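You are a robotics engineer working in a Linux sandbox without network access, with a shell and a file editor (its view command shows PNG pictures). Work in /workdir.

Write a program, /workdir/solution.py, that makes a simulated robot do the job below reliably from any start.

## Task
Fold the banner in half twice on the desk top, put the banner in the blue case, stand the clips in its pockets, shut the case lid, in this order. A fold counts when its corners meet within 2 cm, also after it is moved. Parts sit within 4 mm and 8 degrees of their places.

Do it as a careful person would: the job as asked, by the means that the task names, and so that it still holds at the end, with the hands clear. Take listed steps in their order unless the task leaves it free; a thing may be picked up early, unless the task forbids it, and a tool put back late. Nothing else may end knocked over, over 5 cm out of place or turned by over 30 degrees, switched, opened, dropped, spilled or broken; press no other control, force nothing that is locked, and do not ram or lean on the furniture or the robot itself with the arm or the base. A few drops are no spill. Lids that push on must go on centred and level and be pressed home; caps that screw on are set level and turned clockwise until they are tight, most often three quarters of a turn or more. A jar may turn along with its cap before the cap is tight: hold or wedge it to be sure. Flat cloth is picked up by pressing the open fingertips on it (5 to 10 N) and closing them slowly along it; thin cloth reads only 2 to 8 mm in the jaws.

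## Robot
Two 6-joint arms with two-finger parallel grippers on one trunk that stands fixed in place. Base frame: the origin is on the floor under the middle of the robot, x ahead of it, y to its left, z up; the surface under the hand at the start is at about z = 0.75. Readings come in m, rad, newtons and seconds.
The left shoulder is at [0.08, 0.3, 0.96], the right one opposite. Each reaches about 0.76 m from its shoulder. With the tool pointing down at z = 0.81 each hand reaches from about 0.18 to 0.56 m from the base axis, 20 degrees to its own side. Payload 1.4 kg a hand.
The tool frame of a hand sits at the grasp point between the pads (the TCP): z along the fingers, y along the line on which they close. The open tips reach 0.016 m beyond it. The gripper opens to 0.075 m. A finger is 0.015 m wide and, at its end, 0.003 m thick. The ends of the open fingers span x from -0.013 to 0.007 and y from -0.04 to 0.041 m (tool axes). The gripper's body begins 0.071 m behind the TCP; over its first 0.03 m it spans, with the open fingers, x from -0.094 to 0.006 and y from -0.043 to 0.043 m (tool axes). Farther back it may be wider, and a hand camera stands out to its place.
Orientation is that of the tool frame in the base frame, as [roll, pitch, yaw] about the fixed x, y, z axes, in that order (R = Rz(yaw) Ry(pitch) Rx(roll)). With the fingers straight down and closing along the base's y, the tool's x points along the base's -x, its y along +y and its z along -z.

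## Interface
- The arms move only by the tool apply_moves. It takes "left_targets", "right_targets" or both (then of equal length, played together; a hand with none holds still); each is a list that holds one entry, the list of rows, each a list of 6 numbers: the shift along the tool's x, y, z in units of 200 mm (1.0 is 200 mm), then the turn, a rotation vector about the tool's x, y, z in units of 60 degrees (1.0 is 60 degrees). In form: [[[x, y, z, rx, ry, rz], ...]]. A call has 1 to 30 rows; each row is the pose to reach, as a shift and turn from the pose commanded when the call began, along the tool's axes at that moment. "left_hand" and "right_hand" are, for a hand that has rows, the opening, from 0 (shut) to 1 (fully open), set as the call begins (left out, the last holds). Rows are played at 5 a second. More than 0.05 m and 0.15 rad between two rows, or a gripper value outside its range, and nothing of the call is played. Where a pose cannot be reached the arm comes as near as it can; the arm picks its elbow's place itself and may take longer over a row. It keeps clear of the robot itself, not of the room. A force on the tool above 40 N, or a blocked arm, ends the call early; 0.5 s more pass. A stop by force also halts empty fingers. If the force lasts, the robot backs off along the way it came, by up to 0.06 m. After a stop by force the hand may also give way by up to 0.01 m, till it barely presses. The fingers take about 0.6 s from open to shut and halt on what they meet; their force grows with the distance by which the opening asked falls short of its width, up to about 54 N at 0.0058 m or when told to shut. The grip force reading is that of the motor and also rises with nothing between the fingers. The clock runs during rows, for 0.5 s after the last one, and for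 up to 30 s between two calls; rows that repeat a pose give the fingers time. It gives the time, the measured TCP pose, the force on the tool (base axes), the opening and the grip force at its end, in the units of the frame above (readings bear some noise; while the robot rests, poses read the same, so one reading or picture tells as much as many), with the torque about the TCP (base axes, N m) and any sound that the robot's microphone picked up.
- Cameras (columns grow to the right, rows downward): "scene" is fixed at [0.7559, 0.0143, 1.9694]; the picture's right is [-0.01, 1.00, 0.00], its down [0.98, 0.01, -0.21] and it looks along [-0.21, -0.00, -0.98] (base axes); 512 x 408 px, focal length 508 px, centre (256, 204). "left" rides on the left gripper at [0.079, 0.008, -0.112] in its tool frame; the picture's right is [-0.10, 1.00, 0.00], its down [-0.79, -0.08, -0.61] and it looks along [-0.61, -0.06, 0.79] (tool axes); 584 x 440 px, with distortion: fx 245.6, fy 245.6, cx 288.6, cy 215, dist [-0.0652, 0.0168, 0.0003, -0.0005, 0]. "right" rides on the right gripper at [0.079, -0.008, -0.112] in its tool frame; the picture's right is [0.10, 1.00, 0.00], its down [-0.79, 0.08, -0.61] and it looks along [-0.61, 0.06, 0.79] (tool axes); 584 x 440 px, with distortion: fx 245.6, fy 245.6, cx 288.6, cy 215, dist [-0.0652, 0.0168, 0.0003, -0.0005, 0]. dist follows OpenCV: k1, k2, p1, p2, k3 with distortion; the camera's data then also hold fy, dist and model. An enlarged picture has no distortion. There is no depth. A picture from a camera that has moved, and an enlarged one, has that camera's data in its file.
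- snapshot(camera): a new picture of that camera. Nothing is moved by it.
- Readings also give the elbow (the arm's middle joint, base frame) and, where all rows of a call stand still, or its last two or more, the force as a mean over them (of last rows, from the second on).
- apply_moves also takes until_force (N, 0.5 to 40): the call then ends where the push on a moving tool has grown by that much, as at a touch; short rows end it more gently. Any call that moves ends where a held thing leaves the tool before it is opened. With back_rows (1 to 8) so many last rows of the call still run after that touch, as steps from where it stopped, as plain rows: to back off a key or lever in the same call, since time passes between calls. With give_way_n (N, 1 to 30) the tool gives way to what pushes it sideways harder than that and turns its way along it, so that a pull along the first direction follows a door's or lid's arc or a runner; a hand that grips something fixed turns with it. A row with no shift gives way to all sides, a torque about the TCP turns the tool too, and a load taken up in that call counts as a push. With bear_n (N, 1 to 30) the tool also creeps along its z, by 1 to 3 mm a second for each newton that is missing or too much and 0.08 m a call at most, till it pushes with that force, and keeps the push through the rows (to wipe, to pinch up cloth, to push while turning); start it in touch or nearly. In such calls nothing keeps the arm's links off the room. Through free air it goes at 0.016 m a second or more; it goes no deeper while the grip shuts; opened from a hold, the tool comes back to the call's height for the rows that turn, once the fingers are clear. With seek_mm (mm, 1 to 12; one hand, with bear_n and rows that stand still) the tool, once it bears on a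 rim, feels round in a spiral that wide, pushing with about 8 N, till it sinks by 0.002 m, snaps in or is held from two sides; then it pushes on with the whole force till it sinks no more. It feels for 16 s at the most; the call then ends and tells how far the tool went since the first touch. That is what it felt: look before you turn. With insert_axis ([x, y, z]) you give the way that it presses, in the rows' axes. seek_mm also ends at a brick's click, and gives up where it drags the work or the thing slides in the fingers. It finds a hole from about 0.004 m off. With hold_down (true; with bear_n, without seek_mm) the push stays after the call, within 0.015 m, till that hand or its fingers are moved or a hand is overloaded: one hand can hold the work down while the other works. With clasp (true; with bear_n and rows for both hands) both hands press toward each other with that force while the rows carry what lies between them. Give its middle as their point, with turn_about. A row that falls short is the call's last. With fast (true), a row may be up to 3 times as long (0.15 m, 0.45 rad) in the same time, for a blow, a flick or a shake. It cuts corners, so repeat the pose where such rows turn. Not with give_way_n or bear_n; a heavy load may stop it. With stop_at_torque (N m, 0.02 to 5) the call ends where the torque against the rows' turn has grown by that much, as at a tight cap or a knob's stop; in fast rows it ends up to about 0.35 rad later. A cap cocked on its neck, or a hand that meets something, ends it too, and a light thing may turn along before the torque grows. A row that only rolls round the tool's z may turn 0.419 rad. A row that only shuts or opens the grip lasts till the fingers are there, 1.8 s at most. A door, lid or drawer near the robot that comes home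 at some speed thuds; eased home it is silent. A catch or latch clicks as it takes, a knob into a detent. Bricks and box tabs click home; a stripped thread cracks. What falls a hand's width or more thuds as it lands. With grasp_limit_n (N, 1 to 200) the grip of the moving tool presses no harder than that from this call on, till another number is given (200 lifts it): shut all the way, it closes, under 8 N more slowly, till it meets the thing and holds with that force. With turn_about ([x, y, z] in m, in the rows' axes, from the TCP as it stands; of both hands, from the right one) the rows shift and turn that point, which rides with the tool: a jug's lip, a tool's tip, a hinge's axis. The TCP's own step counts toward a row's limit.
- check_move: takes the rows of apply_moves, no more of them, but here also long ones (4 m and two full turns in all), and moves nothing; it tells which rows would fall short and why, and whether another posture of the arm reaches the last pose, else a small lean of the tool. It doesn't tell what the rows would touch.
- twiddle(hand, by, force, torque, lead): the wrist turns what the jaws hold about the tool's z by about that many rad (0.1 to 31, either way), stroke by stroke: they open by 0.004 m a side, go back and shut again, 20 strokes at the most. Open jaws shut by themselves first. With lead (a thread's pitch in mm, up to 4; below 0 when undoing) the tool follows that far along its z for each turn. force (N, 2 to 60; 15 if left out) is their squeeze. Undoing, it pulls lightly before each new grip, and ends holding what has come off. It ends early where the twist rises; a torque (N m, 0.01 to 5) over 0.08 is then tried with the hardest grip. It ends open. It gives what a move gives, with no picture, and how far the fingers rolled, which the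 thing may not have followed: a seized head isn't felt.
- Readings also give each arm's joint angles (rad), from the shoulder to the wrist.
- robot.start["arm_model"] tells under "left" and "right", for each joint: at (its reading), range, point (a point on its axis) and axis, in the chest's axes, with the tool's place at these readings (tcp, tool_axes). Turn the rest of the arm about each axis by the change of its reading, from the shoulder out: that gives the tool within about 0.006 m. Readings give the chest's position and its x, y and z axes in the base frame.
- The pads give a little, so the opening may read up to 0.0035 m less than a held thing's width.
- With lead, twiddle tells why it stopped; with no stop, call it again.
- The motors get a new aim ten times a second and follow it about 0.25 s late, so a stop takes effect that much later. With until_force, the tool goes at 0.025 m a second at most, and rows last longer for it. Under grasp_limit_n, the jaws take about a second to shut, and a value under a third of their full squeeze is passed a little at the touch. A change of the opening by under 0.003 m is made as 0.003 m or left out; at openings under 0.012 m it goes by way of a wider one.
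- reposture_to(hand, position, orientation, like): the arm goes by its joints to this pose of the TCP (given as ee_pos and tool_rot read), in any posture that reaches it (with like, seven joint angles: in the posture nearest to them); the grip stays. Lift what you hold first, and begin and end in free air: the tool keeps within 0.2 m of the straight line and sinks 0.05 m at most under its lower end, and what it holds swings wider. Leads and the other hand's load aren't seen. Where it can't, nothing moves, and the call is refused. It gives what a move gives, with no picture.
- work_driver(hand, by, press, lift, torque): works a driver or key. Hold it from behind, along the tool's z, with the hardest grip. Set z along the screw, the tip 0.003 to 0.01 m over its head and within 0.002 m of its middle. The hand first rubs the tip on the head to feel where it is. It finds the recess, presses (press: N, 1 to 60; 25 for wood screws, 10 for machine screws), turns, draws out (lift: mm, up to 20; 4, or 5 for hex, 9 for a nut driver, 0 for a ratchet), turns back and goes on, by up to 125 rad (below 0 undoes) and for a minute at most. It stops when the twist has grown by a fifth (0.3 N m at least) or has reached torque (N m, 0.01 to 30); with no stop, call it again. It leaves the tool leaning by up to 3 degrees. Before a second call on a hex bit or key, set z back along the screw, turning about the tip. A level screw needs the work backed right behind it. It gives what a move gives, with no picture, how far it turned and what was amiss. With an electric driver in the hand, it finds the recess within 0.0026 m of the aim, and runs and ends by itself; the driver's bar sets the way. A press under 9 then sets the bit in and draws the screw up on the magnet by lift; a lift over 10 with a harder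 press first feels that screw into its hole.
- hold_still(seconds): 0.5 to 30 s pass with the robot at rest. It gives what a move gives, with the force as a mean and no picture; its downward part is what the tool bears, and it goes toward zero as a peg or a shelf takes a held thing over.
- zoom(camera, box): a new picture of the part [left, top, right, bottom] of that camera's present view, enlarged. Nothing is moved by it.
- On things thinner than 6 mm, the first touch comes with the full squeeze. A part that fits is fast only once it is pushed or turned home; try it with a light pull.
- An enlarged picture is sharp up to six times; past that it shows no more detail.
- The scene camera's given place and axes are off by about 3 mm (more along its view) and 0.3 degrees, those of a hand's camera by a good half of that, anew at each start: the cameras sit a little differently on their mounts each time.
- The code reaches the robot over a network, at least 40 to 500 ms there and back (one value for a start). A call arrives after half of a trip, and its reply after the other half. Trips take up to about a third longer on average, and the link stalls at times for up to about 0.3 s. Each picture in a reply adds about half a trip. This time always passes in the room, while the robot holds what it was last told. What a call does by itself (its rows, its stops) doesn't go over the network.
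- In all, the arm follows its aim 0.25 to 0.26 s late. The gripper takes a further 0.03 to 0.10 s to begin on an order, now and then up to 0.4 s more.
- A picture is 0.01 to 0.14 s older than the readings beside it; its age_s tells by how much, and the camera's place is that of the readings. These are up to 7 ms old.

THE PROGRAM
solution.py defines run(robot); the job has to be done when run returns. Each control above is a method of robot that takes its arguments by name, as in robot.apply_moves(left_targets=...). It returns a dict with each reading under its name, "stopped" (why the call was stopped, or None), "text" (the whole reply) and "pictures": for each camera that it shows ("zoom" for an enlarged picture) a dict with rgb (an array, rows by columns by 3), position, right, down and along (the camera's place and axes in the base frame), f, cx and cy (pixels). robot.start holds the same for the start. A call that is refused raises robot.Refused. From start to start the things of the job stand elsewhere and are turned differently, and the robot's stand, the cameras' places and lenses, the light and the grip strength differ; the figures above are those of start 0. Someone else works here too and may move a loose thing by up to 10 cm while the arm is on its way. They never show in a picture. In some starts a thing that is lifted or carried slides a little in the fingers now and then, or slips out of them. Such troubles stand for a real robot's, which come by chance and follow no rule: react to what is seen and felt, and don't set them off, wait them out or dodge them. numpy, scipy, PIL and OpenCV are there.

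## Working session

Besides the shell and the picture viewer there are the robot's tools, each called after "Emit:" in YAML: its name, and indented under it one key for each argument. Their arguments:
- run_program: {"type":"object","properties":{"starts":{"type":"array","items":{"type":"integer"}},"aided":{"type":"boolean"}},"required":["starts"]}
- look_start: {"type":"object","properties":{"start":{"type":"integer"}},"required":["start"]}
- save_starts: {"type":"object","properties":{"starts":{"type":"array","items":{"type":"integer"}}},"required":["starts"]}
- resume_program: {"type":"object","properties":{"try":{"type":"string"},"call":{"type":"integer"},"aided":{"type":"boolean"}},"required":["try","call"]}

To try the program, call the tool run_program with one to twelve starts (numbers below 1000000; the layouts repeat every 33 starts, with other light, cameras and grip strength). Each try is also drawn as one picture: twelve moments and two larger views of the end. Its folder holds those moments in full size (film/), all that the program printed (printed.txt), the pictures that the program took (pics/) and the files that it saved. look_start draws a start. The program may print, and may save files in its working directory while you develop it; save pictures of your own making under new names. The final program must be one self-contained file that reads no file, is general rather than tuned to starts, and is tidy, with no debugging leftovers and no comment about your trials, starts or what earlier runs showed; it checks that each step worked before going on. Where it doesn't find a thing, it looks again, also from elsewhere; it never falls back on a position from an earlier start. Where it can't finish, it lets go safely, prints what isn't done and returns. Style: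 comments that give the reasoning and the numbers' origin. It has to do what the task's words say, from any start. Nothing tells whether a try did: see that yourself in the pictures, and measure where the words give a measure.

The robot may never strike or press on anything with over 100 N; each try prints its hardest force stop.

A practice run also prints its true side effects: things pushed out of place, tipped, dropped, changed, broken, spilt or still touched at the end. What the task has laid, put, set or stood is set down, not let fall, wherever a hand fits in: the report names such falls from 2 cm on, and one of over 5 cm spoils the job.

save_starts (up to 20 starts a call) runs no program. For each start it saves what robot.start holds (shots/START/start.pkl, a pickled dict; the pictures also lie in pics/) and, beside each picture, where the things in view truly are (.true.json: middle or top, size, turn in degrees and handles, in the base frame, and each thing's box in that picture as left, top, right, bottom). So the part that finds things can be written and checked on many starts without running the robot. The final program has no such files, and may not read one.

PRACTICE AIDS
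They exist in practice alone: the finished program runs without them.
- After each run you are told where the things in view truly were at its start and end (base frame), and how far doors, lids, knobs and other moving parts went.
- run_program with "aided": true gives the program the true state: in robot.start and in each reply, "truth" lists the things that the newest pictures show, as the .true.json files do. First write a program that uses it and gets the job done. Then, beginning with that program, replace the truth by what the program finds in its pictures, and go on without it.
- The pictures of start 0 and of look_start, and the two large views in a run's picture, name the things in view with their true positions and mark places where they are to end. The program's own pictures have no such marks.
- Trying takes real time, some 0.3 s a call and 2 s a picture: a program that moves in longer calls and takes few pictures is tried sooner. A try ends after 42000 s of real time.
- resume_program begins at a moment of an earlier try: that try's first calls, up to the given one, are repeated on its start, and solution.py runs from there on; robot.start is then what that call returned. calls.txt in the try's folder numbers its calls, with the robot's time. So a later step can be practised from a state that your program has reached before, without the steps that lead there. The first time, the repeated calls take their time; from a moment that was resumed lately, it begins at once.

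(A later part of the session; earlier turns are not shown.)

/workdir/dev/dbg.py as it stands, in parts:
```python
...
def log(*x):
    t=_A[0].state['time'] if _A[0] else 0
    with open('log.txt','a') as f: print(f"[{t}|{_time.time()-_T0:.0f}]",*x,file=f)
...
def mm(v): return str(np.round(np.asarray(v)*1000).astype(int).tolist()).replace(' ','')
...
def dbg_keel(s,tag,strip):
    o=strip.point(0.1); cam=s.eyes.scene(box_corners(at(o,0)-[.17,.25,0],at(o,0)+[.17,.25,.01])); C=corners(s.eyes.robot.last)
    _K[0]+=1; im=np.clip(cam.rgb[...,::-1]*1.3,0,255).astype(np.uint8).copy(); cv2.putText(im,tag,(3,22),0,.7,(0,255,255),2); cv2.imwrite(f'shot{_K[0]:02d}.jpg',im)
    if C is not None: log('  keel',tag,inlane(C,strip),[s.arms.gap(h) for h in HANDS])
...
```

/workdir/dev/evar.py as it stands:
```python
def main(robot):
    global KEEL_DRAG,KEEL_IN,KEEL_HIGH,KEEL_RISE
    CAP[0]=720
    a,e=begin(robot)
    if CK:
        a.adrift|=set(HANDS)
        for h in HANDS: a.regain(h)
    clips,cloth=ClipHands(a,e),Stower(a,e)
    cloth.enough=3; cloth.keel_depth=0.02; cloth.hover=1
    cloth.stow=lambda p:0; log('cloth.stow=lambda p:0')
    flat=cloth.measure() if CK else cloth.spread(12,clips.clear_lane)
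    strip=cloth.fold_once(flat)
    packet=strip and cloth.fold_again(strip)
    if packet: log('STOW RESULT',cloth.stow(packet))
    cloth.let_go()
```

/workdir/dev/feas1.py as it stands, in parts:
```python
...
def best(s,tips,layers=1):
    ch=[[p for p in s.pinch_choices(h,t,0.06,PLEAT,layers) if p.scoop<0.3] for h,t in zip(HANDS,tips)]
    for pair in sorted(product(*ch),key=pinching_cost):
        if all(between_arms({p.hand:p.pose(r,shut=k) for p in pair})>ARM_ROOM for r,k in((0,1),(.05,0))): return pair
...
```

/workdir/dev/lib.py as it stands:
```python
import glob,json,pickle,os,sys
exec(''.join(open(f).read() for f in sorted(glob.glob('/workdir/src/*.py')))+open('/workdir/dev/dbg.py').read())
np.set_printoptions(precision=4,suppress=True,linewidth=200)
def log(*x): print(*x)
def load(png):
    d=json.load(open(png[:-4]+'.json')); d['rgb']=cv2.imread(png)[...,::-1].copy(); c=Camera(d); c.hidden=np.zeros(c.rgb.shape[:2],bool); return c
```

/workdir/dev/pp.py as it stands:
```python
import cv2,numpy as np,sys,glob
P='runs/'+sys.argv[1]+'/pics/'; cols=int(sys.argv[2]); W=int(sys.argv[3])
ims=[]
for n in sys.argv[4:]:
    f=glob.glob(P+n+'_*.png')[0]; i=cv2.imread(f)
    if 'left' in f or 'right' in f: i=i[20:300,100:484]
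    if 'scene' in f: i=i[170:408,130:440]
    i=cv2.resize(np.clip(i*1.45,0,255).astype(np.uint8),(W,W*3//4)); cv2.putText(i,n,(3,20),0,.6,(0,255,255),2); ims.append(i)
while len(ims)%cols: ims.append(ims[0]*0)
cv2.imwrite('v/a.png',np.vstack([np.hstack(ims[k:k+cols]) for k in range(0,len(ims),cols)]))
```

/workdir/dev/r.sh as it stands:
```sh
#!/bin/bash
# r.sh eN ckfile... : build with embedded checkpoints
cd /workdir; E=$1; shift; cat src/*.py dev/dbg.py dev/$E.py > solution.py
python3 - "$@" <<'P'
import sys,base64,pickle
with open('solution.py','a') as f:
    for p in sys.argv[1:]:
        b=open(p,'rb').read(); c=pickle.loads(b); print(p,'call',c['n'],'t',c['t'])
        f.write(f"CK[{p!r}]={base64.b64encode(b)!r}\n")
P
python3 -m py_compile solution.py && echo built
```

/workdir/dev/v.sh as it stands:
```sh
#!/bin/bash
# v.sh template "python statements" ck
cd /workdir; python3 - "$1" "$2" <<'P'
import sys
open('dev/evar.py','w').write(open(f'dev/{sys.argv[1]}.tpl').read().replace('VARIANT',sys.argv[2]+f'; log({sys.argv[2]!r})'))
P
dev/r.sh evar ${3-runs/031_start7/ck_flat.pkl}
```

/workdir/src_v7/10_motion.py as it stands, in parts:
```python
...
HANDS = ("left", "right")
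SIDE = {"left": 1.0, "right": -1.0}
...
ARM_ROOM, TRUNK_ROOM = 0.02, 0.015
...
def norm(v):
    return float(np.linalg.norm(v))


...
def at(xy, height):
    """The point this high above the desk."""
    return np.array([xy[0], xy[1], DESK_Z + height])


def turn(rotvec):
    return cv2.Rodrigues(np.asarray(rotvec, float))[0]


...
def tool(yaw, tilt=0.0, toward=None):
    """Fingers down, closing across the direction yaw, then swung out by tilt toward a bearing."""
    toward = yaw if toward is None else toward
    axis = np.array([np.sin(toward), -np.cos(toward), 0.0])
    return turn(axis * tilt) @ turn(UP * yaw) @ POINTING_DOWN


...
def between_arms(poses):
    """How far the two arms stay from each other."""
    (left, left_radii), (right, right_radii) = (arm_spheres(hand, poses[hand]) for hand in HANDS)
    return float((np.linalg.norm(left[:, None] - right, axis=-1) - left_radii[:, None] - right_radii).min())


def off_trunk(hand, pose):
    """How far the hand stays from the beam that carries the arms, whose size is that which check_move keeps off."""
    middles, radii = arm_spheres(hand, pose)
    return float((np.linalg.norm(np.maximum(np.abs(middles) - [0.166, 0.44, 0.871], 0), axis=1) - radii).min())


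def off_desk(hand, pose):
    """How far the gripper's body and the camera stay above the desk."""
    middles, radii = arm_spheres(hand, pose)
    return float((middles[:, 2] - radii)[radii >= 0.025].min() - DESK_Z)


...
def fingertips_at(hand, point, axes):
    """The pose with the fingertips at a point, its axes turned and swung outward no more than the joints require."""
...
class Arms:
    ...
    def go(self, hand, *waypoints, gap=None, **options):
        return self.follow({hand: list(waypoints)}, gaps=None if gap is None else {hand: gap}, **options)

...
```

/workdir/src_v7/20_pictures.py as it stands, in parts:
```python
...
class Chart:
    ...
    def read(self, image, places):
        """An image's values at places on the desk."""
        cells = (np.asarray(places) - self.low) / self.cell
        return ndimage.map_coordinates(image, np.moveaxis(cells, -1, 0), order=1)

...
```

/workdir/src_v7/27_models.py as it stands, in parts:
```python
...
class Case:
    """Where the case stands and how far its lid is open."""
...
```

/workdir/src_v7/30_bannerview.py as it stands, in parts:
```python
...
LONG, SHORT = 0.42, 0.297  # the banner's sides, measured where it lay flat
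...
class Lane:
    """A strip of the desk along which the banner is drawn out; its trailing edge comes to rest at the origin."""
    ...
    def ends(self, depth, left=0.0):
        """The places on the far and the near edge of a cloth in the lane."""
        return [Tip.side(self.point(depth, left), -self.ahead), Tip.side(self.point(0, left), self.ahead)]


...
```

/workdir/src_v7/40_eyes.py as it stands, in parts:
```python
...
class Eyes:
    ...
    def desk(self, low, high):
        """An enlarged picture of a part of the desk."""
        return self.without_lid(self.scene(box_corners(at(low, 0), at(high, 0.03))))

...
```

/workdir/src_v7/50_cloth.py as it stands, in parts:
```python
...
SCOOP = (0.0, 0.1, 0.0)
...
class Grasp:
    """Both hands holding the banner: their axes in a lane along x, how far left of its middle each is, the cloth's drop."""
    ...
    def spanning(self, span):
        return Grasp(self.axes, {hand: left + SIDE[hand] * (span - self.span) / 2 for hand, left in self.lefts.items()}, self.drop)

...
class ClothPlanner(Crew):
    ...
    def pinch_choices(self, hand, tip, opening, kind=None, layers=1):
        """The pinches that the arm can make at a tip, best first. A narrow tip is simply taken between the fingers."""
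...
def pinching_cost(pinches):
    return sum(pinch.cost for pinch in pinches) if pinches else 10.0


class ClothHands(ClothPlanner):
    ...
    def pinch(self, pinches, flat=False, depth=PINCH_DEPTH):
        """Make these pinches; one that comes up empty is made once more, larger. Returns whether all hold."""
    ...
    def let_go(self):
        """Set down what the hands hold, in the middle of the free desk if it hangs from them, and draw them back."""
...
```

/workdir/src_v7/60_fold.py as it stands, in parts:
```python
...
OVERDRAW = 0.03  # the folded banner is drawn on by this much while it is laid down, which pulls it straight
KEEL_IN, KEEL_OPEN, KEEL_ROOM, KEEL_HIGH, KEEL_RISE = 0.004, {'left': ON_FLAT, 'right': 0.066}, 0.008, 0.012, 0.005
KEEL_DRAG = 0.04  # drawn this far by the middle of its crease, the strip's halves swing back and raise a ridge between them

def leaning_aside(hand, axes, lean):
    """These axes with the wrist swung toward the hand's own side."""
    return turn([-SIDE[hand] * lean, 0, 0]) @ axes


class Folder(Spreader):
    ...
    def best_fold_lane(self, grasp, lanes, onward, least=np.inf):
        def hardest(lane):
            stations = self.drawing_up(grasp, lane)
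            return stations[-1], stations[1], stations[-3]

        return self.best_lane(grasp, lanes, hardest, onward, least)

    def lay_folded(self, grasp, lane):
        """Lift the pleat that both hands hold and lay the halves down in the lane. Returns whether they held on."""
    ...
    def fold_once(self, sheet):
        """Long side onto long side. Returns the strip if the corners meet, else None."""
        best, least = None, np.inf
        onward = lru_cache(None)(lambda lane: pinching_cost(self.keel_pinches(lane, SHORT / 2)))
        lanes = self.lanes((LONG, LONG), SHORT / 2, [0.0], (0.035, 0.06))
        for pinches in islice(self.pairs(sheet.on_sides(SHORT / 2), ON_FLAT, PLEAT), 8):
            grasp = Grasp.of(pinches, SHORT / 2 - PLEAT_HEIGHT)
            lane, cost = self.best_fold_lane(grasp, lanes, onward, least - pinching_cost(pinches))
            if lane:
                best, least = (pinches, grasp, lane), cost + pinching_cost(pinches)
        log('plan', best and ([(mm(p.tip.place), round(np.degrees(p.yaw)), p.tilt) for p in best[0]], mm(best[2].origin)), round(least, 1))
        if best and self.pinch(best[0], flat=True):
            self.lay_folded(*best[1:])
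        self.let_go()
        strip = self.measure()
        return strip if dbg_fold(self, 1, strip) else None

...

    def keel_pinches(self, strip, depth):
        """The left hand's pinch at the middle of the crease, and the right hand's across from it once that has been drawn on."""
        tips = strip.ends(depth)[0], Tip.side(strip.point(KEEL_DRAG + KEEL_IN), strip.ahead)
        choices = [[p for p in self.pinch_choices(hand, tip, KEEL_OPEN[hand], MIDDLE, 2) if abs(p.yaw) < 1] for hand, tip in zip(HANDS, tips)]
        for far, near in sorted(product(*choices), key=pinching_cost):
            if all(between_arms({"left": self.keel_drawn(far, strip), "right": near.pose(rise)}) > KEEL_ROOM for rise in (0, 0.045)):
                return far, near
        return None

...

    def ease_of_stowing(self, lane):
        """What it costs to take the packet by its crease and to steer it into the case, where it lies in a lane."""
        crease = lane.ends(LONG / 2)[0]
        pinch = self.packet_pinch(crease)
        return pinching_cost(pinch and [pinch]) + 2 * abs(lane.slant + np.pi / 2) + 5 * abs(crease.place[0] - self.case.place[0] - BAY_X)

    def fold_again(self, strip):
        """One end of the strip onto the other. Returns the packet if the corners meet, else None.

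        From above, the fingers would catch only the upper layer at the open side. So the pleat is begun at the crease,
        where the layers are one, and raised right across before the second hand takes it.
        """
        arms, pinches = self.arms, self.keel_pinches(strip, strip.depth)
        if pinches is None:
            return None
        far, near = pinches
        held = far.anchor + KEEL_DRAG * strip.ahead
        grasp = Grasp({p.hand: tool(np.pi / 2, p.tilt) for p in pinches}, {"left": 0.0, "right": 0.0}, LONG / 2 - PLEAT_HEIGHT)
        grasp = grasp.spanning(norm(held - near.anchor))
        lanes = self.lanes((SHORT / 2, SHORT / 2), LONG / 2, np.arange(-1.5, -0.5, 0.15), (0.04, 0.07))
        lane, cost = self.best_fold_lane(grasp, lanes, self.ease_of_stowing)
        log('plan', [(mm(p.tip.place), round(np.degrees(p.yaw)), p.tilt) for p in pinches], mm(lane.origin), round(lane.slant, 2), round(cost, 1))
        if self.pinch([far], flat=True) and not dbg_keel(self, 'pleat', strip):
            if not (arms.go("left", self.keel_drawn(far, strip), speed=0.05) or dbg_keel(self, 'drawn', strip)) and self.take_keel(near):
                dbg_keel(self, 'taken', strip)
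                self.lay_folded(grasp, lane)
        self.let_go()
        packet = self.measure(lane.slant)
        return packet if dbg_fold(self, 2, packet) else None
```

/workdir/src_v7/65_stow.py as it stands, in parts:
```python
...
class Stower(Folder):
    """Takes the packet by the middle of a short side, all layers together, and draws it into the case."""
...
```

```bash
cd /workdir && python3 - <<'P'
s=open('src/60_fold.py').read()
a=s.index("    def keel_pinches"); b=s.index("    def ease_of_stowing")
s=s[:a]+'''    def side_scoops(self, strip, depth):
        """The left hand's scoop at the middle of the crease, the right hand's across from it, and how that one makes way. Or None."""
        far, near = (next((p for p in self.pinch_choices(hand, tip, ON_SIDE, SCOOP, 2) if p.yaw * SIDE[hand] < 0), None)
                     for hand, tip in zip(HANDS, strip.ends(depth)))
        for back, aside in sorted(product(np.arange(0.4, 1.0, 0.1), (0, 0.2, 0.4)), key=sum) if far and near else ():
            axes = turn(-back * np.append(strip.left, 0)) @ tool(near.yaw, near.tilt + aside)
            pose = fingertips_at("right", at(near.anchor, 0.025), axes)
            if off_trunk("right", pose) > TRUNK_ROOM and off_desk("right", pose) > 0.008 and all(
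                    between_arms({"left": other, "right": pose}) > ARM_ROOM / 2 for other in (far.pose(0, shut=1), far.pose(0.04), far.pose(0.12))):
                return far, near, pose
        return None

'''+s[b:]
s=s.replace("pinching_cost(self.keel_pinches(lane, SHORT / 2))","pinching_cost((self.side_scoops(lane, SHORT / 2) or [])[:2])")
a=s.index("        From above, the fingers would"); b=s.index("        self.let_go()\n        packet")
s=s[:a]+'''        From above, the fingers would catch only the upper layer, so both sides are scooped up from the desk.
        """
        arms, scoops = self.arms, self.side_scoops(strip, strip.depth)
        if scoops is None:
            return None
        far, near, aside = scoops
        # So near each other, the hands have to lean apart.
        axes = {p.hand: leaning_aside(p.hand, tool(p.yaw - strip.slant + np.pi / 2), LEAN) for p in (far, near)}
        grasp = Grasp(axes, dict.fromkeys(HANDS, 0.0), LONG / 2).spanning(norm(far.anchor - near.anchor) + SPAN_MORE)
        lanes = self.lanes((SHORT / 2, SHORT / 2), LONG / 2, np.arange(-1.5, -0.5, 0.15), (0.04, 0.07))
        lane, cost = self.best_fold_lane(grasp, lanes, self.ease_of_stowing)
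        log('plan', [(mm(p.tip.place), round(np.degrees(p.yaw)), p.tilt) for p in (far, near)], mm(aside[1][:, 2]), mm(lane.origin), round(lane.slant, 2), round(cost, 1))
        if self.pinch([near], flat=True) and not (dbg_keel(self, 'near', strip) or arms.go("right", aside, speed=0.15) or dbg_keel(self, 'aside', strip)) and self.pinch([far], flat=True):
            dbg_keel(self, 'taken', strip)
            self.lay_folded(grasp, lane)
'''+s[b:]
a=s.index("KEEL_IN, KEEL_OPEN"); b=s.index("\n\n\ndef leaning_aside")
s=s[:a]+"ON_SIDE, LEAN, SPAN_MORE = 0.046, 0.6, 0.006"+s[b:]
s=s.replace("lanes = self.lanes((LONG, LONG), SHORT / 2, [0.0], (0.035, 0.06))","lanes = self.lanes((LONG, LONG), SHORT / 2, [0.0], (0.035, 0.06, 0.085))")
open('src/60_fold.py','w').write(s)
P
sed -i 's/global KEEL.*/global ON_SIDE,LEAN,SPAN_MORE/' dev/e25.tpl
dev/v.sh e25 "pass" "" ; CLOTH=1 python3 dev/mock.py 7 3 | tail -24 | cut -c1-200
```

```text
built
[155.9|16] checkpoint fold1 110
[155.9|19] plan [('[493,78]', -90, 0), ('[344,78]', 90, 0)] [783,0,-622] [374,232] -1.5 1.8
[167.0|19] pinch r [344,78] ang 180 yaw 90 tilt 0.0 askew 0  press 0,0,-20 shut 22,-0,-22 up 22,-1,22 gap 0.002
[167.0|20]   keel near [[1,-210,4],[1,-210,4],[1,210,4],[1,210,4]] [0.04, 0.002]
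[169.7|20]   keel aside [[1,-210,4],[1,-210,4],[1,210,4],[1,210,4]] [0.04, 0.002]
[177.1|20] MOCK arms near 0.001 0 1
[180.2|20] pinch l [493,78] ang 180 yaw -90 tilt 0.0 askew 0  press -0,0,-20 shut 24,-1,-24 up 24,-1,22 gap 0.002
[180.2|20]   keel taken [[1,-210,4],[1,-210,4],[1,210,4],[1,210,4]] [0.002, 0.002]
[191.5|21]    still [[132,-449,-245],[132,-449,-245],[132,-29,-245],[132,-29,-245]] span 87
[208.0|21]    down [[152,-56,-10],[152,-56,-10],[-266,-26,-10],[-266,-26,-10]] span 77
[215.4|21] sheet [374,233] -1.5 w 149 d [206,206,205,206,206] ext [206,150] corners [('2', 90), ('2', 89)] A 0.031
[215.4|21] FOLD2 true 0 [[1,-74,4],[1,-74,4],[1,-74,4],[1,-74,4]]
[215.4|21] checkpoint fold2 148
[215.4|22] case [435,-315] [ -0. 105.] 1.0
[215.4|22] STOW ('[388,27]', 0)
[226.1|22] pinch r [388,27] ang 180 yaw 4 tilt 0.0 askew 0  press 0,-0,-20 shut 34,1,-23 up 34,1,22 gap 0.002
[226.1|22]    lifted [[23,-92,-25],[23,-92,-25],[23,-92,-25],[23,-92,-25]] [0,0,0,0]
[234.1|23]    over [[23,-92,-25],[23,-92,-25],[23,-92,-25],[23,-92,-25]] [0,0,0,0]
[241.4|23] case [435,-315] [ -0. 105.] 0.92
[241.4|24] STOWED x [-45,105] y [-93,108]
[241.4|24] FOLD3 true 0 [[391,-415,4],[391,-415,4],[391,-415,4],[391,-415,4]]
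[241.4|24] checkpoint fold3 170
[241.4|24] STOW RESULT True
```

```bash
cd /workdir && dev/v.sh e25 "pass"
```

```text
runs/031_start7/ck_flat.pkl call 381 t 614.2
built
```

Emit:
resume_program:
  try: "031_start7"
  call: 175
  aided: true

```text
start 7: the program ran to its end; ended at 319 s after 27 calls; force stops 0; side effects: none; picture: runs/035_start7/film.png
truly, at the start (base frame, m): banner middle [0.59, 0.12, 0.768], its own corners [[0.455, 0.172, 0.764], [0.521, 0.113, 0.752], [0.703, 0.124, 0.751], [0.7, 0.203, 0.751]], 29% lying open; desk top top [0.535, 0.01, 0.75], turned -90.0 degrees; banner case top [0.466, -0.315, 0.754], turned -90.0 degrees; orange banner clip middle [0.304, 0.394, 0.765], turned 3.0 degrees; orange banner clip middle [0.606, 0.417, 0.765], turned -67.0 degrees; orange banner clip middle [0.298, 0.315, 0.765], turned -77.0 degrees; orange banner clip middle [0.426, 0.386, 0.765], turned 152.0 degrees; case lid middle [0.601, -0.315, 0.924], turned to 105.0 degrees (shut 0.0, open 105.0); blue case middle [0.435, -0.315, 0.772], turned -90.0 degrees
truly, at the end (base frame, m): banner middle [0.424, 0.078, 0.751], its own corners [[0.35, 0.28, 0.752], [0.355, 0.28, 0.751], [0.369, -0.135, 0.751], [0.359, -0.128, 0.751]], 51% lying open; desk top top [0.535, 0.01, 0.75], turned -90.0 degrees; banner case top [0.466, -0.315, 0.754], turned -90.0 degrees; orange banner clip middle [0.304, 0.467, 0.765], turned 37.0 degrees; orange banner clip middle [0.606, 0.417, 0.765], turned -67.0 degrees; orange banner clip middle [0.374, 0.471, 0.765], turned 30.0 degrees; orange banner clip middle [0.446, 0.475, 0.765], turned -154.0 degrees; case lid middle [0.601, -0.315, 0.924], turned to 105.0 degrees (shut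 0.0, open 105.0); blue case middle [0.435, -0.315, 0.772], turned -90.0 degrees
truly, parts that move: case lid turns from 0 (shut) to 105 (open) degrees: 105 at the start, 105 to 105 on the way, 105 at the end; right cable flap turns from 0 (shut) to 100 (open) degrees: -0 at the start, -0 to -0 on the way, -0 at the end
```

```bash
cd /workdir; cat runs/035_start7/log.txt | cut -c1-260; ls runs/035_start7/pics | grep png | tr '\n' ' '
```

```text
[0|1] restored 381 614.2 278.4
[280.5|6] pass
[280.5|10] sheet [300,150] -0.04 w 416 d [256,255,256,256,258] ext [259,416] corners [('4', 91), ('3', 89)] A 0.106
[280.5|12] plan ([('[458,352]', 86, 0), ('[440,-61]', 88, 0)], '[348,78]') 9.3
[296.3|117] pinch l [458,352] ang 180 yaw 86 tilt 0.0 askew 90  press -2,1,-2 shut 0,1,-3 up 2,-2,26 gap 0.002
[296.3|121] pinch r [440,-61] ang 180 yaw 88 tilt 0.0 askew 90  press -0,1,3 shut 5,1,3 up -1,1,20 gap 0.002
[303.6|190]    still [[3,205,-133],[14,202,-132],[25,-213,-125],[-5,-206,-132]] span 380
[308.7|243]    down [[-125,201,-11],[-120,201,-12],[-105,-216,-12],[-114,-208,-12]] span 376
[316.7|285] sheet [352,74] 0.01 w 418 d [146,145,146,147,145] ext [149,420] corners [('3', 92), ('9', 88)] A 0.061
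[316.7|285] FOLD1 true 12 top-bottom l,r ['[-5,0,1]', '[-10,7,0]'] [[0,206,2],[5,206,1],[16,-209,1],[6,-202,1]]
[316.7|285] checkpoint fold1 406
210_zoom.png 213_zoom.png 214_zoom.png 223_left.png 224_right.png 228_scene.png 230_scene.png 235_zoom.png 236_zoom.png 237_zoom.png 238_zoom.png 
```

```bash
cd /workdir && cat > /tmp/t2.py <<'E'
exec(open('/workdir/dev/lib.py').read())
class E_: pass
e=E_(); e.case=e.first_case=Case(.435,-.315,np.radians(105)) if 0 else None
import inspect
print(inspect.signature(Case.__init__))
E
python3 /tmp/t2.py; cat src/27_models.py
```

```text
(self, x, y, yaw, lid=np.float64(1.8325957145940461))
# ---------------------------------------------------------------------------------------------
# The case and the clips
# ---------------------------------------------------------------------------------------------

# The case's own frame lies on the desk under its middle, with x toward the hinge.
# The sizes were measured by fitting these boxes to pictures from many sides.
CASE_HALF, CASE_INSIDE, CASE_RIM, CASE_FLOOR = 0.1277, 0.125, 0.044, 0.004
FRAME_TOP, DIVIDER_X = 0.015, (-0.0675, -0.0625)
BAY_X = (DIVIDER_X[1] + CASE_INSIDE) / 2  # the middle of the banner's part of the case
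POCKET_X, POCKET_YS, POCKET_HALF = -0.0962, (-0.09, -0.03, 0.03, 0.09), (0.0137, 0.0212)
HINGE = np.array([0.131, 0.0, 0.046])
LID_OPEN, LID_LENGTH = np.radians(105), 0.258
TAB_END, TAB_HALF = 0.28, 0.03
CLIP_HALF, CLIP_HEIGHT, CLIP_WALL = (0.02, 0.0125), 0.03, 0.004


def case_body():
    """Floor, divider, walls, rounded corners and the grey frame. The pockets' edges show at the frame's top."""
    outer, inner, end, foot = CASE_HALF, CASE_INSIDE, 0.122, 0.004
    boxes = [([-inner, -inner, 0.003], [inner, inner, CASE_FLOOR], 1),
             ([DIVIDER_X[0], -inner, foot], [DIVIDER_X[1], inner, FRAME_TOP + 0.002], 1)]
    for near, far in ((-outer, -inner), (inner, outer)):
        boxes += [([near, -end, foot], [far, end, CASE_RIM], 1), ([-end, near, foot], [end, far, CASE_RIM], 1)]
    for x, y in product((-0.124, 0.124), repeat=2):
        boxes.append(([x - 0.0022, y - 0.0022, foot], [x + 0.0022, y + 0.0022, CASE_RIM], 1))
    front, back = POCKET_X - POCKET_HALF[0], POCKET_X + POCKET_HALF[0]
    for near, far in ((-inner, front), (back, DIVIDER_X[0])):
        boxes.append(([near, -inner, CASE_FLOOR], [far, inner, FRAME_TOP], 0))
    cuts = [-inner] + [y + side * POCKET_HALF[1] for y in POCKET_YS for side in (-1, 1)] + [inner]
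    boxes += [([front, cuts[k], CASE_FLOOR], [back, cuts[k + 1], FRAME_TOP], k % 2) for k in range(len(cuts) - 1)]
    return Solid.of(boxes, 0.007)


CASE_BODY = case_body()
# The lid as it lies when shut, seen from the hinge.
CASE_LID = Solid.of([([-LID_LENGTH, -0.1272, -0.002], [-0.001, 0.1272, 0.002], 1)], 0.007)


class Case:
    """Where the case stands and how far its lid is open."""

    def __init__(self, x, y, yaw, lid=LID_OPEN):
        self.place, self.yaw, self.lid = np.array([x, y]), yaw, lid

    def point(self, local):
        return at(self.place, 0) + np.asarray(local) @ yawed(self.yaw).T

    def local(self, points):
        return (np.asarray(points) - at(self.place, 0)) @ yawed(self.yaw)

    def solid(self):
        return (CASE_BODY + CASE_LID.placed(HINGE, turn([0, self.lid, 0]))).placed(at(self.place, 0), yawed(self.yaw))

    def on_lid(self, radius, y=0.0, above=0.0):
        """The point of the lid this far from the hinge."""
        return self.point(HINGE + turn([0, self.lid, 0]) @ [-radius, y, above])

    def clearance(self, hand, pose, walls=True):
        """How far the arm stays from the lid, and from the case's body."""
        middles, radii = arm_spheres(hand, pose)
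        local = self.local(middles)
        from_hinge = (local - HINGE) @ turn([0, self.lid, 0])
        beyond = [np.abs(from_hinge + [TAB_END / 2, 0, 0]) - [TAB_END / 2, CASE_HALF, 0.004]]
        if walls:
            beyond.append(np.abs(local) - [CASE_HALF, CASE_HALF, CASE_RIM])
        return float((np.linalg.norm(np.maximum(beyond, 0), axis=-1) - radii).min())


# A clip is a channel that is open upward and at its ends; its frame lies under its middle, x along it.
CLIP = Solid.of([([-CLIP_HALF[0], near, 0], [CLIP_HALF[0], far, top], 1) for near, far, top in (
    (-CLIP_HALF[1], CLIP_WALL - CLIP_HALF[1], CLIP_HEIGHT), (CLIP_HALF[1] - CLIP_WALL, CLIP_HALF[1], CLIP_HEIGHT),
    (CLIP_WALL - CLIP_HALF[1], CLIP_HALF[1] - CLIP_WALL, CLIP_WALL))], 0.003)
```

```bash
cd /workdir && cat > /tmp/t2.py <<'E'
exec(open('/workdir/dev/lib.py').read())
class E_: pass
e=E_(); e.case=e.first_case=Case(.435,-.315,0)
F=Stower(None,e)
for x0 in (.30,.33,.36):
  for y in (0.0,.08,.16,.26):
    strip=Lane([x0,y],0.0); out=[]
    for yf in (-1,1):
      fars=[p for p in F.pinch_choices('left',strip.ends(.147)[0],.046,SCOOP,2) if p.yaw*yf>0]
      nears=[p for p in F.pinch_choices('right',strip.ends(.147)[1],.046,SCOOP,2) if p.yaw>0]
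      if not fars or not nears: out.append(None); continue
      near=nears[0]; best=(-1,)
      for far in fars:
        for back,aside in product(np.arange(0,1.05,.15),(0,.2,.4,.6,.8)):
            axes=turn(-back*np.append(strip.left,0))@tool(near.yaw,near.tilt+aside)
            pose=fingertips_at('right',at(near.anchor,.025),axes)
            m=min(off_trunk('right',pose)-.005,off_desk('right',pose),*(between_arms({'left':o,'right':pose}) for o in (far.pose(0,shut=1),far.pose(.04))))
            if m>best[0]: best=(round(m,3),far.tilt,round(back,2),aside)
      out.append(best)
    print(x0,y,out)
E
python3 /tmp/t2.py | sed 's/np.float64//g'
```

```text
0.3 0.0 [(0.006, 0.75, (0.75), 0.8), None]
0.3 0.08 [(0.01, -0.2, (0.75), 0.2), None]
0.3 0.16 [(0.012, -0.4, (0.75), 0.2), (0.016, -0.4, (0.6), 0.4)]
0.3 0.26 [(0.012, -0.4, (0.75), 0), (0.017, -0.4, (0.75), 0.2)]
0.33 0.0 [(0.008, 0.75, (0.9), 0.4), None]
0.33 0.08 [(0.01, 0, (0.9), 0), (0.019, -0.4, (0.75), 0.8)]
0.33 0.16 [(0.014, -0.4, (0.9), 0.2), (0.019, -0.4, (0.75), 0.4)]
0.33 0.26 [(0.011, -0.4, (0.9), 0), (0.019, -0.4, (0.75), 0)]
0.36 0.0 [(0.01, 0.75, (0.9), 0.8), None]
0.36 0.08 [(0.01, 0.75, (0.9), 0.8), (0.021, -0.4, (0.9), 0.6)]
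0.36 0.16 [(0.013, -0.2, (0.9), 0), (0.02, -0.4, (0.9), 0.2)]
0.36 0.26 [(0.013, -0.4, (0.9), 0), (0.019, -0.4, (0.75), 0)]
```

```bash
cd /workdir && python3 - <<'P'
s=open('src/60_fold.py').read()
a=s.index("        for back, aside in sorted("); b=s.index("    def ease_of_stowing")
s=s[:a]+'''        if not (far and near):
            return None

        def room(pose):
            return min(off_trunk("right", pose) - 0.005, off_desk("right", pose),
                       *(between_arms({"left": other, "right": pose}) for other in (far.pose(0, shut=1), far.pose(0.04))))

        aside = max((fingertips_at("right", at(near.anchor, 0.025), turn(-back * np.append(strip.left, 0)) @ tool(near.yaw, near.tilt + more))
                     for back, more in product((0.75, 0.9), (0, 0.2))), key=room)
        return (far, near, aside) if room(aside) > 0.006 else None

'''+s[b:]
open('src/60_fold.py','w').write(s)
P
dev/v.sh e25 "pass" "" ; CLOTH=1 python3 dev/mock.py 7 3 | tail -24 | cut -c1-200 | grep -E "MOCK|plan"; dev/v.sh e25 "pass"
```

```text
built
[155.5|20] plan [('[446,106]', -91, 0), ('[297,108]', 89, 0)] [682,-7,-732] [374,232] -1.5 1.8
runs/031_start7/ck_flat.pkl call 381 t 614.2
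built
```

Emit:
resume_program:
  try: "031_start7"
  call: 175
  aided: true

```text
start 7: the program ran to its end; ended at 375 s after 68 calls; force stops 0; side effects: none; picture: runs/036_start7/film.png
truly, at the start (base frame, m): banner middle [0.59, 0.12, 0.768], its own corners [[0.455, 0.172, 0.764], [0.521, 0.113, 0.752], [0.703, 0.124, 0.751], [0.7, 0.203, 0.751]], 29% lying open; desk top top [0.535, 0.01, 0.75], turned -90.0 degrees; banner case top [0.466, -0.315, 0.754], turned -90.0 degrees; orange banner clip middle [0.304, 0.394, 0.765], turned 3.0 degrees; orange banner clip middle [0.606, 0.417, 0.765], turned -67.0 degrees; orange banner clip middle [0.298, 0.315, 0.765], turned -77.0 degrees; orange banner clip middle [0.426, 0.386, 0.765], turned 152.0 degrees; case lid middle [0.601, -0.315, 0.924], turned to 105.0 degrees (shut 0.0, open 105.0); blue case middle [0.435, -0.315, 0.772], turned -90.0 degrees
truly, at the end (base frame, m): banner middle [0.387, 0.134, 0.765], its own corners [[0.276, 0.065, 0.751], [0.289, 0.277, 0.751], [0.432, -0.01, 0.751], [0.416, -0.002, 0.752]], 33% lying open; desk top top [0.535, 0.01, 0.75], turned -90.0 degrees; banner case top [0.466, -0.315, 0.754], turned -90.0 degrees; orange banner clip middle [0.304, 0.467, 0.765], turned 37.0 degrees; orange banner clip middle [0.606, 0.417, 0.765], turned -67.0 degrees; orange banner clip middle [0.374, 0.471, 0.765], turned 30.0 degrees; orange banner clip middle [0.446, 0.475, 0.765], turned -154.0 degrees; case lid middle [0.601, -0.315, 0.924], turned to 105.0 degrees (shut 0.0, open 105.0); blue case middle [0.435, -0.315, 0.772], turned -90.0 degrees
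truly, parts that move: case lid turns from 0 (shut) to 105 (open) degrees: 105 at the start, 105 to 105 on the way, 105 at the end; right cable flap turns from 0 (shut) to 100 (open) degrees: -0 at the start, -0 to -0 on the way, -0 at the end
```

```bash
cd /workdir; cat runs/036_start7/log.txt | cut -c1-260; ls runs/036_start7/pics | grep png | tr '\n' ' '
```

```text
[0|1] restored 381 614.2 278.4
[280.5|7] pass
[280.5|10] sheet [300,150] -0.04 w 416 d [256,255,256,256,258] ext [259,416] corners [('4', 91), ('3', 89)] A 0.106
[280.5|12] plan ([('[458,352]', 86, 0), ('[440,-61]', 88, 0)], '[298,108]') 9.0
[296.5|141] pinch l [458,352] ang 180 yaw 86 tilt 0.0 askew 90  press 2,-0,-2 shut -1,0,-3 up -2,2,26 gap 0.002
[296.5|145] pinch r [440,-61] ang 180 yaw 88 tilt 0.0 askew 90  press -1,2,3 shut 4,1,3 up -1,1,20 gap 0.002
[303.5|213]    still [[0,206,-131],[12,202,-131],[24,-212,-125],[2,-206,-134]] span 380
[308.3|263]    down [[-124,200,-12],[-120,199,-13],[-105,-218,-13],[-115,-210,-13]] span 376
[316.5|310] sheet [302,103] 0.01 w 418 d [146,145,146,148,146] ext [148,419] corners [('3', 92), ('9', 88)] A 0.061
[316.5|310] FOLD1 true 13 top-bottom l,r ['[-4,1,1]', '[-10,8,0]'] [[0,206,2],[4,205,1],[15,-210,1],[5,-202,1]]
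[316.5|310] checkpoint fold1 406
[316.5|316] plan [('[448,103]', -90, 0), ('[302,103]', 90, 0)] [682,4,-732] [377,262] -1.5 1.8
[328.3|370] STOP row 1 (right hand): the held thing left the tool
[332.6|398] pinch r [302,103] ang 180 yaw 90 tilt 0.0 askew 0  press -1,2,7 shut 24,3,7 up 25,-3,18 gap 0.0013
[332.6|405]   keel near [[-3,193,1],[2,200,1],[9,-186,1],[0,-169,2]] [0.0399, 0.0013]
[335.5|430]   keel aside [[-7,186,1],[-2,194,1],[10,-188,1],[0,-171,2]] [0.0399, 0.0013]
[348.2|564] pinch l [448,103] ang 180 yaw -90 tilt 0.0 askew 0  press -1,1,1 shut -1,1,0 up 24,-1,23 gap 0.0
[359.2|702] pinch l [448,103] ang 180 yaw -90 tilt 0.0 askew 0  press -0,-1,-0 shut 8,2,0 up 30,-2,22 gap 0.0026
[359.2|713]   keel taken [[-4,188,1],[-1,196,1],[32,-192,1],[23,-177,2]] [0.0026, 0.0013]
[359.2|746] TEXT 440 right hand out of reach, approached as far as the arm can: row 7 (row 7: the arm would meet the robot's body; short by 0.004 m and 0.07 rad)
[362.2|765] TEXT 441 right hand out of reach, approached as far as the arm can: row 1 (row 1: the arm would meet the robot's body; short by 0.011 m and 0.087 rad)
[363.1|831] STOP row 16 (right hand): the held thing left the tool
[373.7|862] sheet [298,327] -2.54 w 42 d [0,0,0,0,0] ext [220,314] corners [('30', 57), ('67', 33)] A 0.038
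[373.7|862] FOLD2 true 321 [[167,203,1],[36,36,1],[82,353,1],[91,338,2]]
[373.7|862] checkpoint fold2 448
210_zoom.png 213_zoom.png 214_zoom.png 223_left.png 224_right.png 228_scene.png 230_scene.png 235_zoom.png 236_zoom.png 237_zoom.png 238_zoom.png 240_right.png 248_right.png 249_zoom.png 251_zoom.png 253_left.png 261_left.png 270_left.png 271_zoom.png 280_zoom.png 281_zoom.png 282_zoom.png 
```

```bash
cd /workdir && python3 dev/pp.py 036_start7 3 500 248 249 251 253 261 270 271 281
```

```text
(no output)
```

View /workdir/v/a.png

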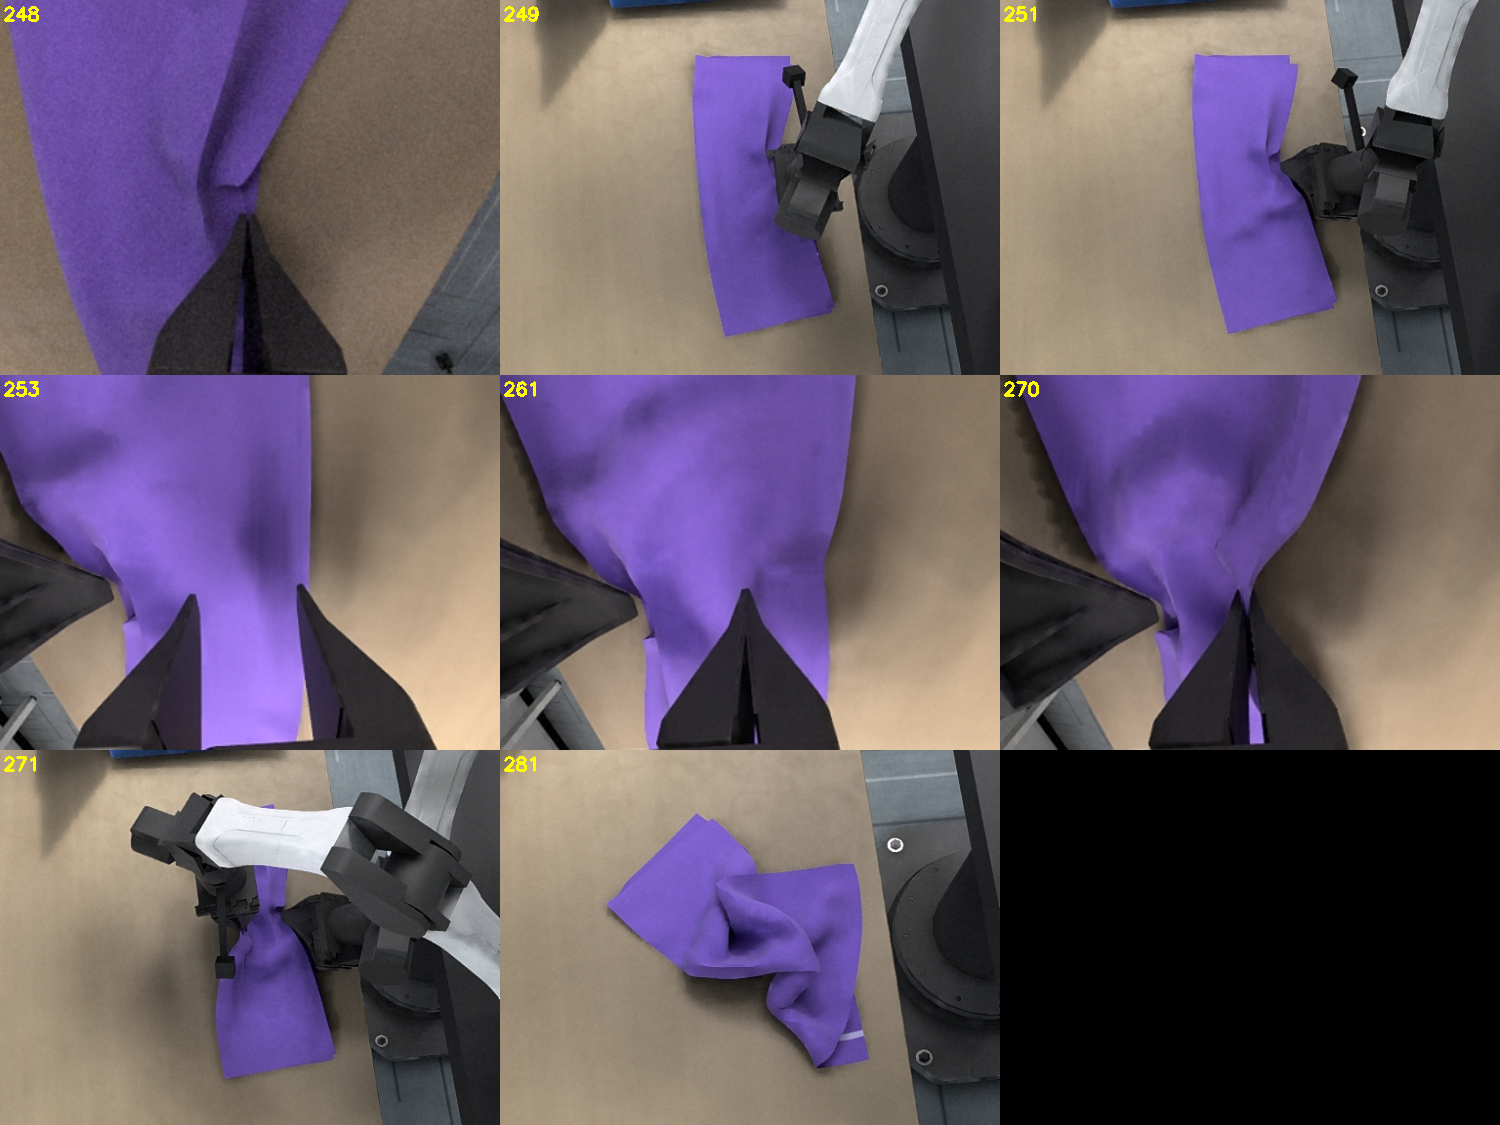

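```bash
cd /workdir && ls dev/*.py | tr '\n' ' '; grep -n -i -B2 -A28 "def layer\|two_layer\|def lab2\|2-layer" dev/e20.py | head -80; grep -h -E "LAYER|layers|2L" runs/026_*/log.txt | cut -c1-200 | head -40
```

```text
dev/am.py dev/base0.py dev/cm.py dev/cm2.py dev/cm3.py dev/colstat.py dev/dbg.py dev/e1.py dev/e10.py dev/e11.py dev/e12.py dev/e13.py dev/e14.py dev/e15.py dev/e16.py dev/e17.py dev/e18.py dev/e19.py dev/e2.py dev/e20.py dev/e21.py dev/e22.py dev/e23.py dev/e24.py dev/e3.py dev/e4.py dev/e5.py dev/e6.py dev/e7.py dev/e8.py dev/e9.py dev/evar.py dev/feas1.py dev/feas2.py dev/heaps.py dev/kfit.py dev/lib.py dev/mock.py dev/plans.py dev/poseerr.py dev/pp.py dev/ps.py dev/sheet.py dev/shots.py dev/t1.py dev/t10.py dev/t11.py dev/t12.py dev/t2.py dev/t3.py dev/t4.py dev/t5.py dev/t6.py dev/t7.py dev/t8.py dev/t9.py dev/tv.py dev/views.py [422.1|2988]   layers before [[8,159,2],[14,-118,3],[43,-150,1],[38,133,1]] F 1.1 gap 0.055
[375.8|2875]   layers before [[1,-139,1],[-3,119,4],[0,137,1],[50,-137,19]] F 1.4 gap 0.0552
[388.0|2969]   layers depth 0.020 [[-3,-101,1],[-2,109,2],[-1,117,2],[47,-121,19]] F 12.7 gap 0.0021
[336.0|2335]   layers before [[14,163,1],[9,-112,1],[16,-158,1],[44,120,1]] F 1.1 gap 0.0545
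[344.7|2409]   layers depth 0.045 [[2,146,1],[-5,-80,1],[-4,-131,1],[36,110,1]] F 21.9 gap 0.002
[251.2|1611]   layers before [[17,155,10],[42,-139,2],[18,-144,8],[21,129,1]] F 1.4 gap 0.0551
[265.6|1719]   layers depth 0.020 [[17,139,7],[33,-115,1],[6,-106,5],[18,121,1]] F 8.1 gap 0.0027
[269.9|1743]   layers before [[16,157,5],[38,-133,2],[23,-153,3],[4,124,1]] F 2.1 gap 0.0551
[280.2|1839]   layers depth 0.045 [[0,139,3],[16,-100,2],[-4,-115,2],[-3,108,1]] F 25.1 gap 0.002
```

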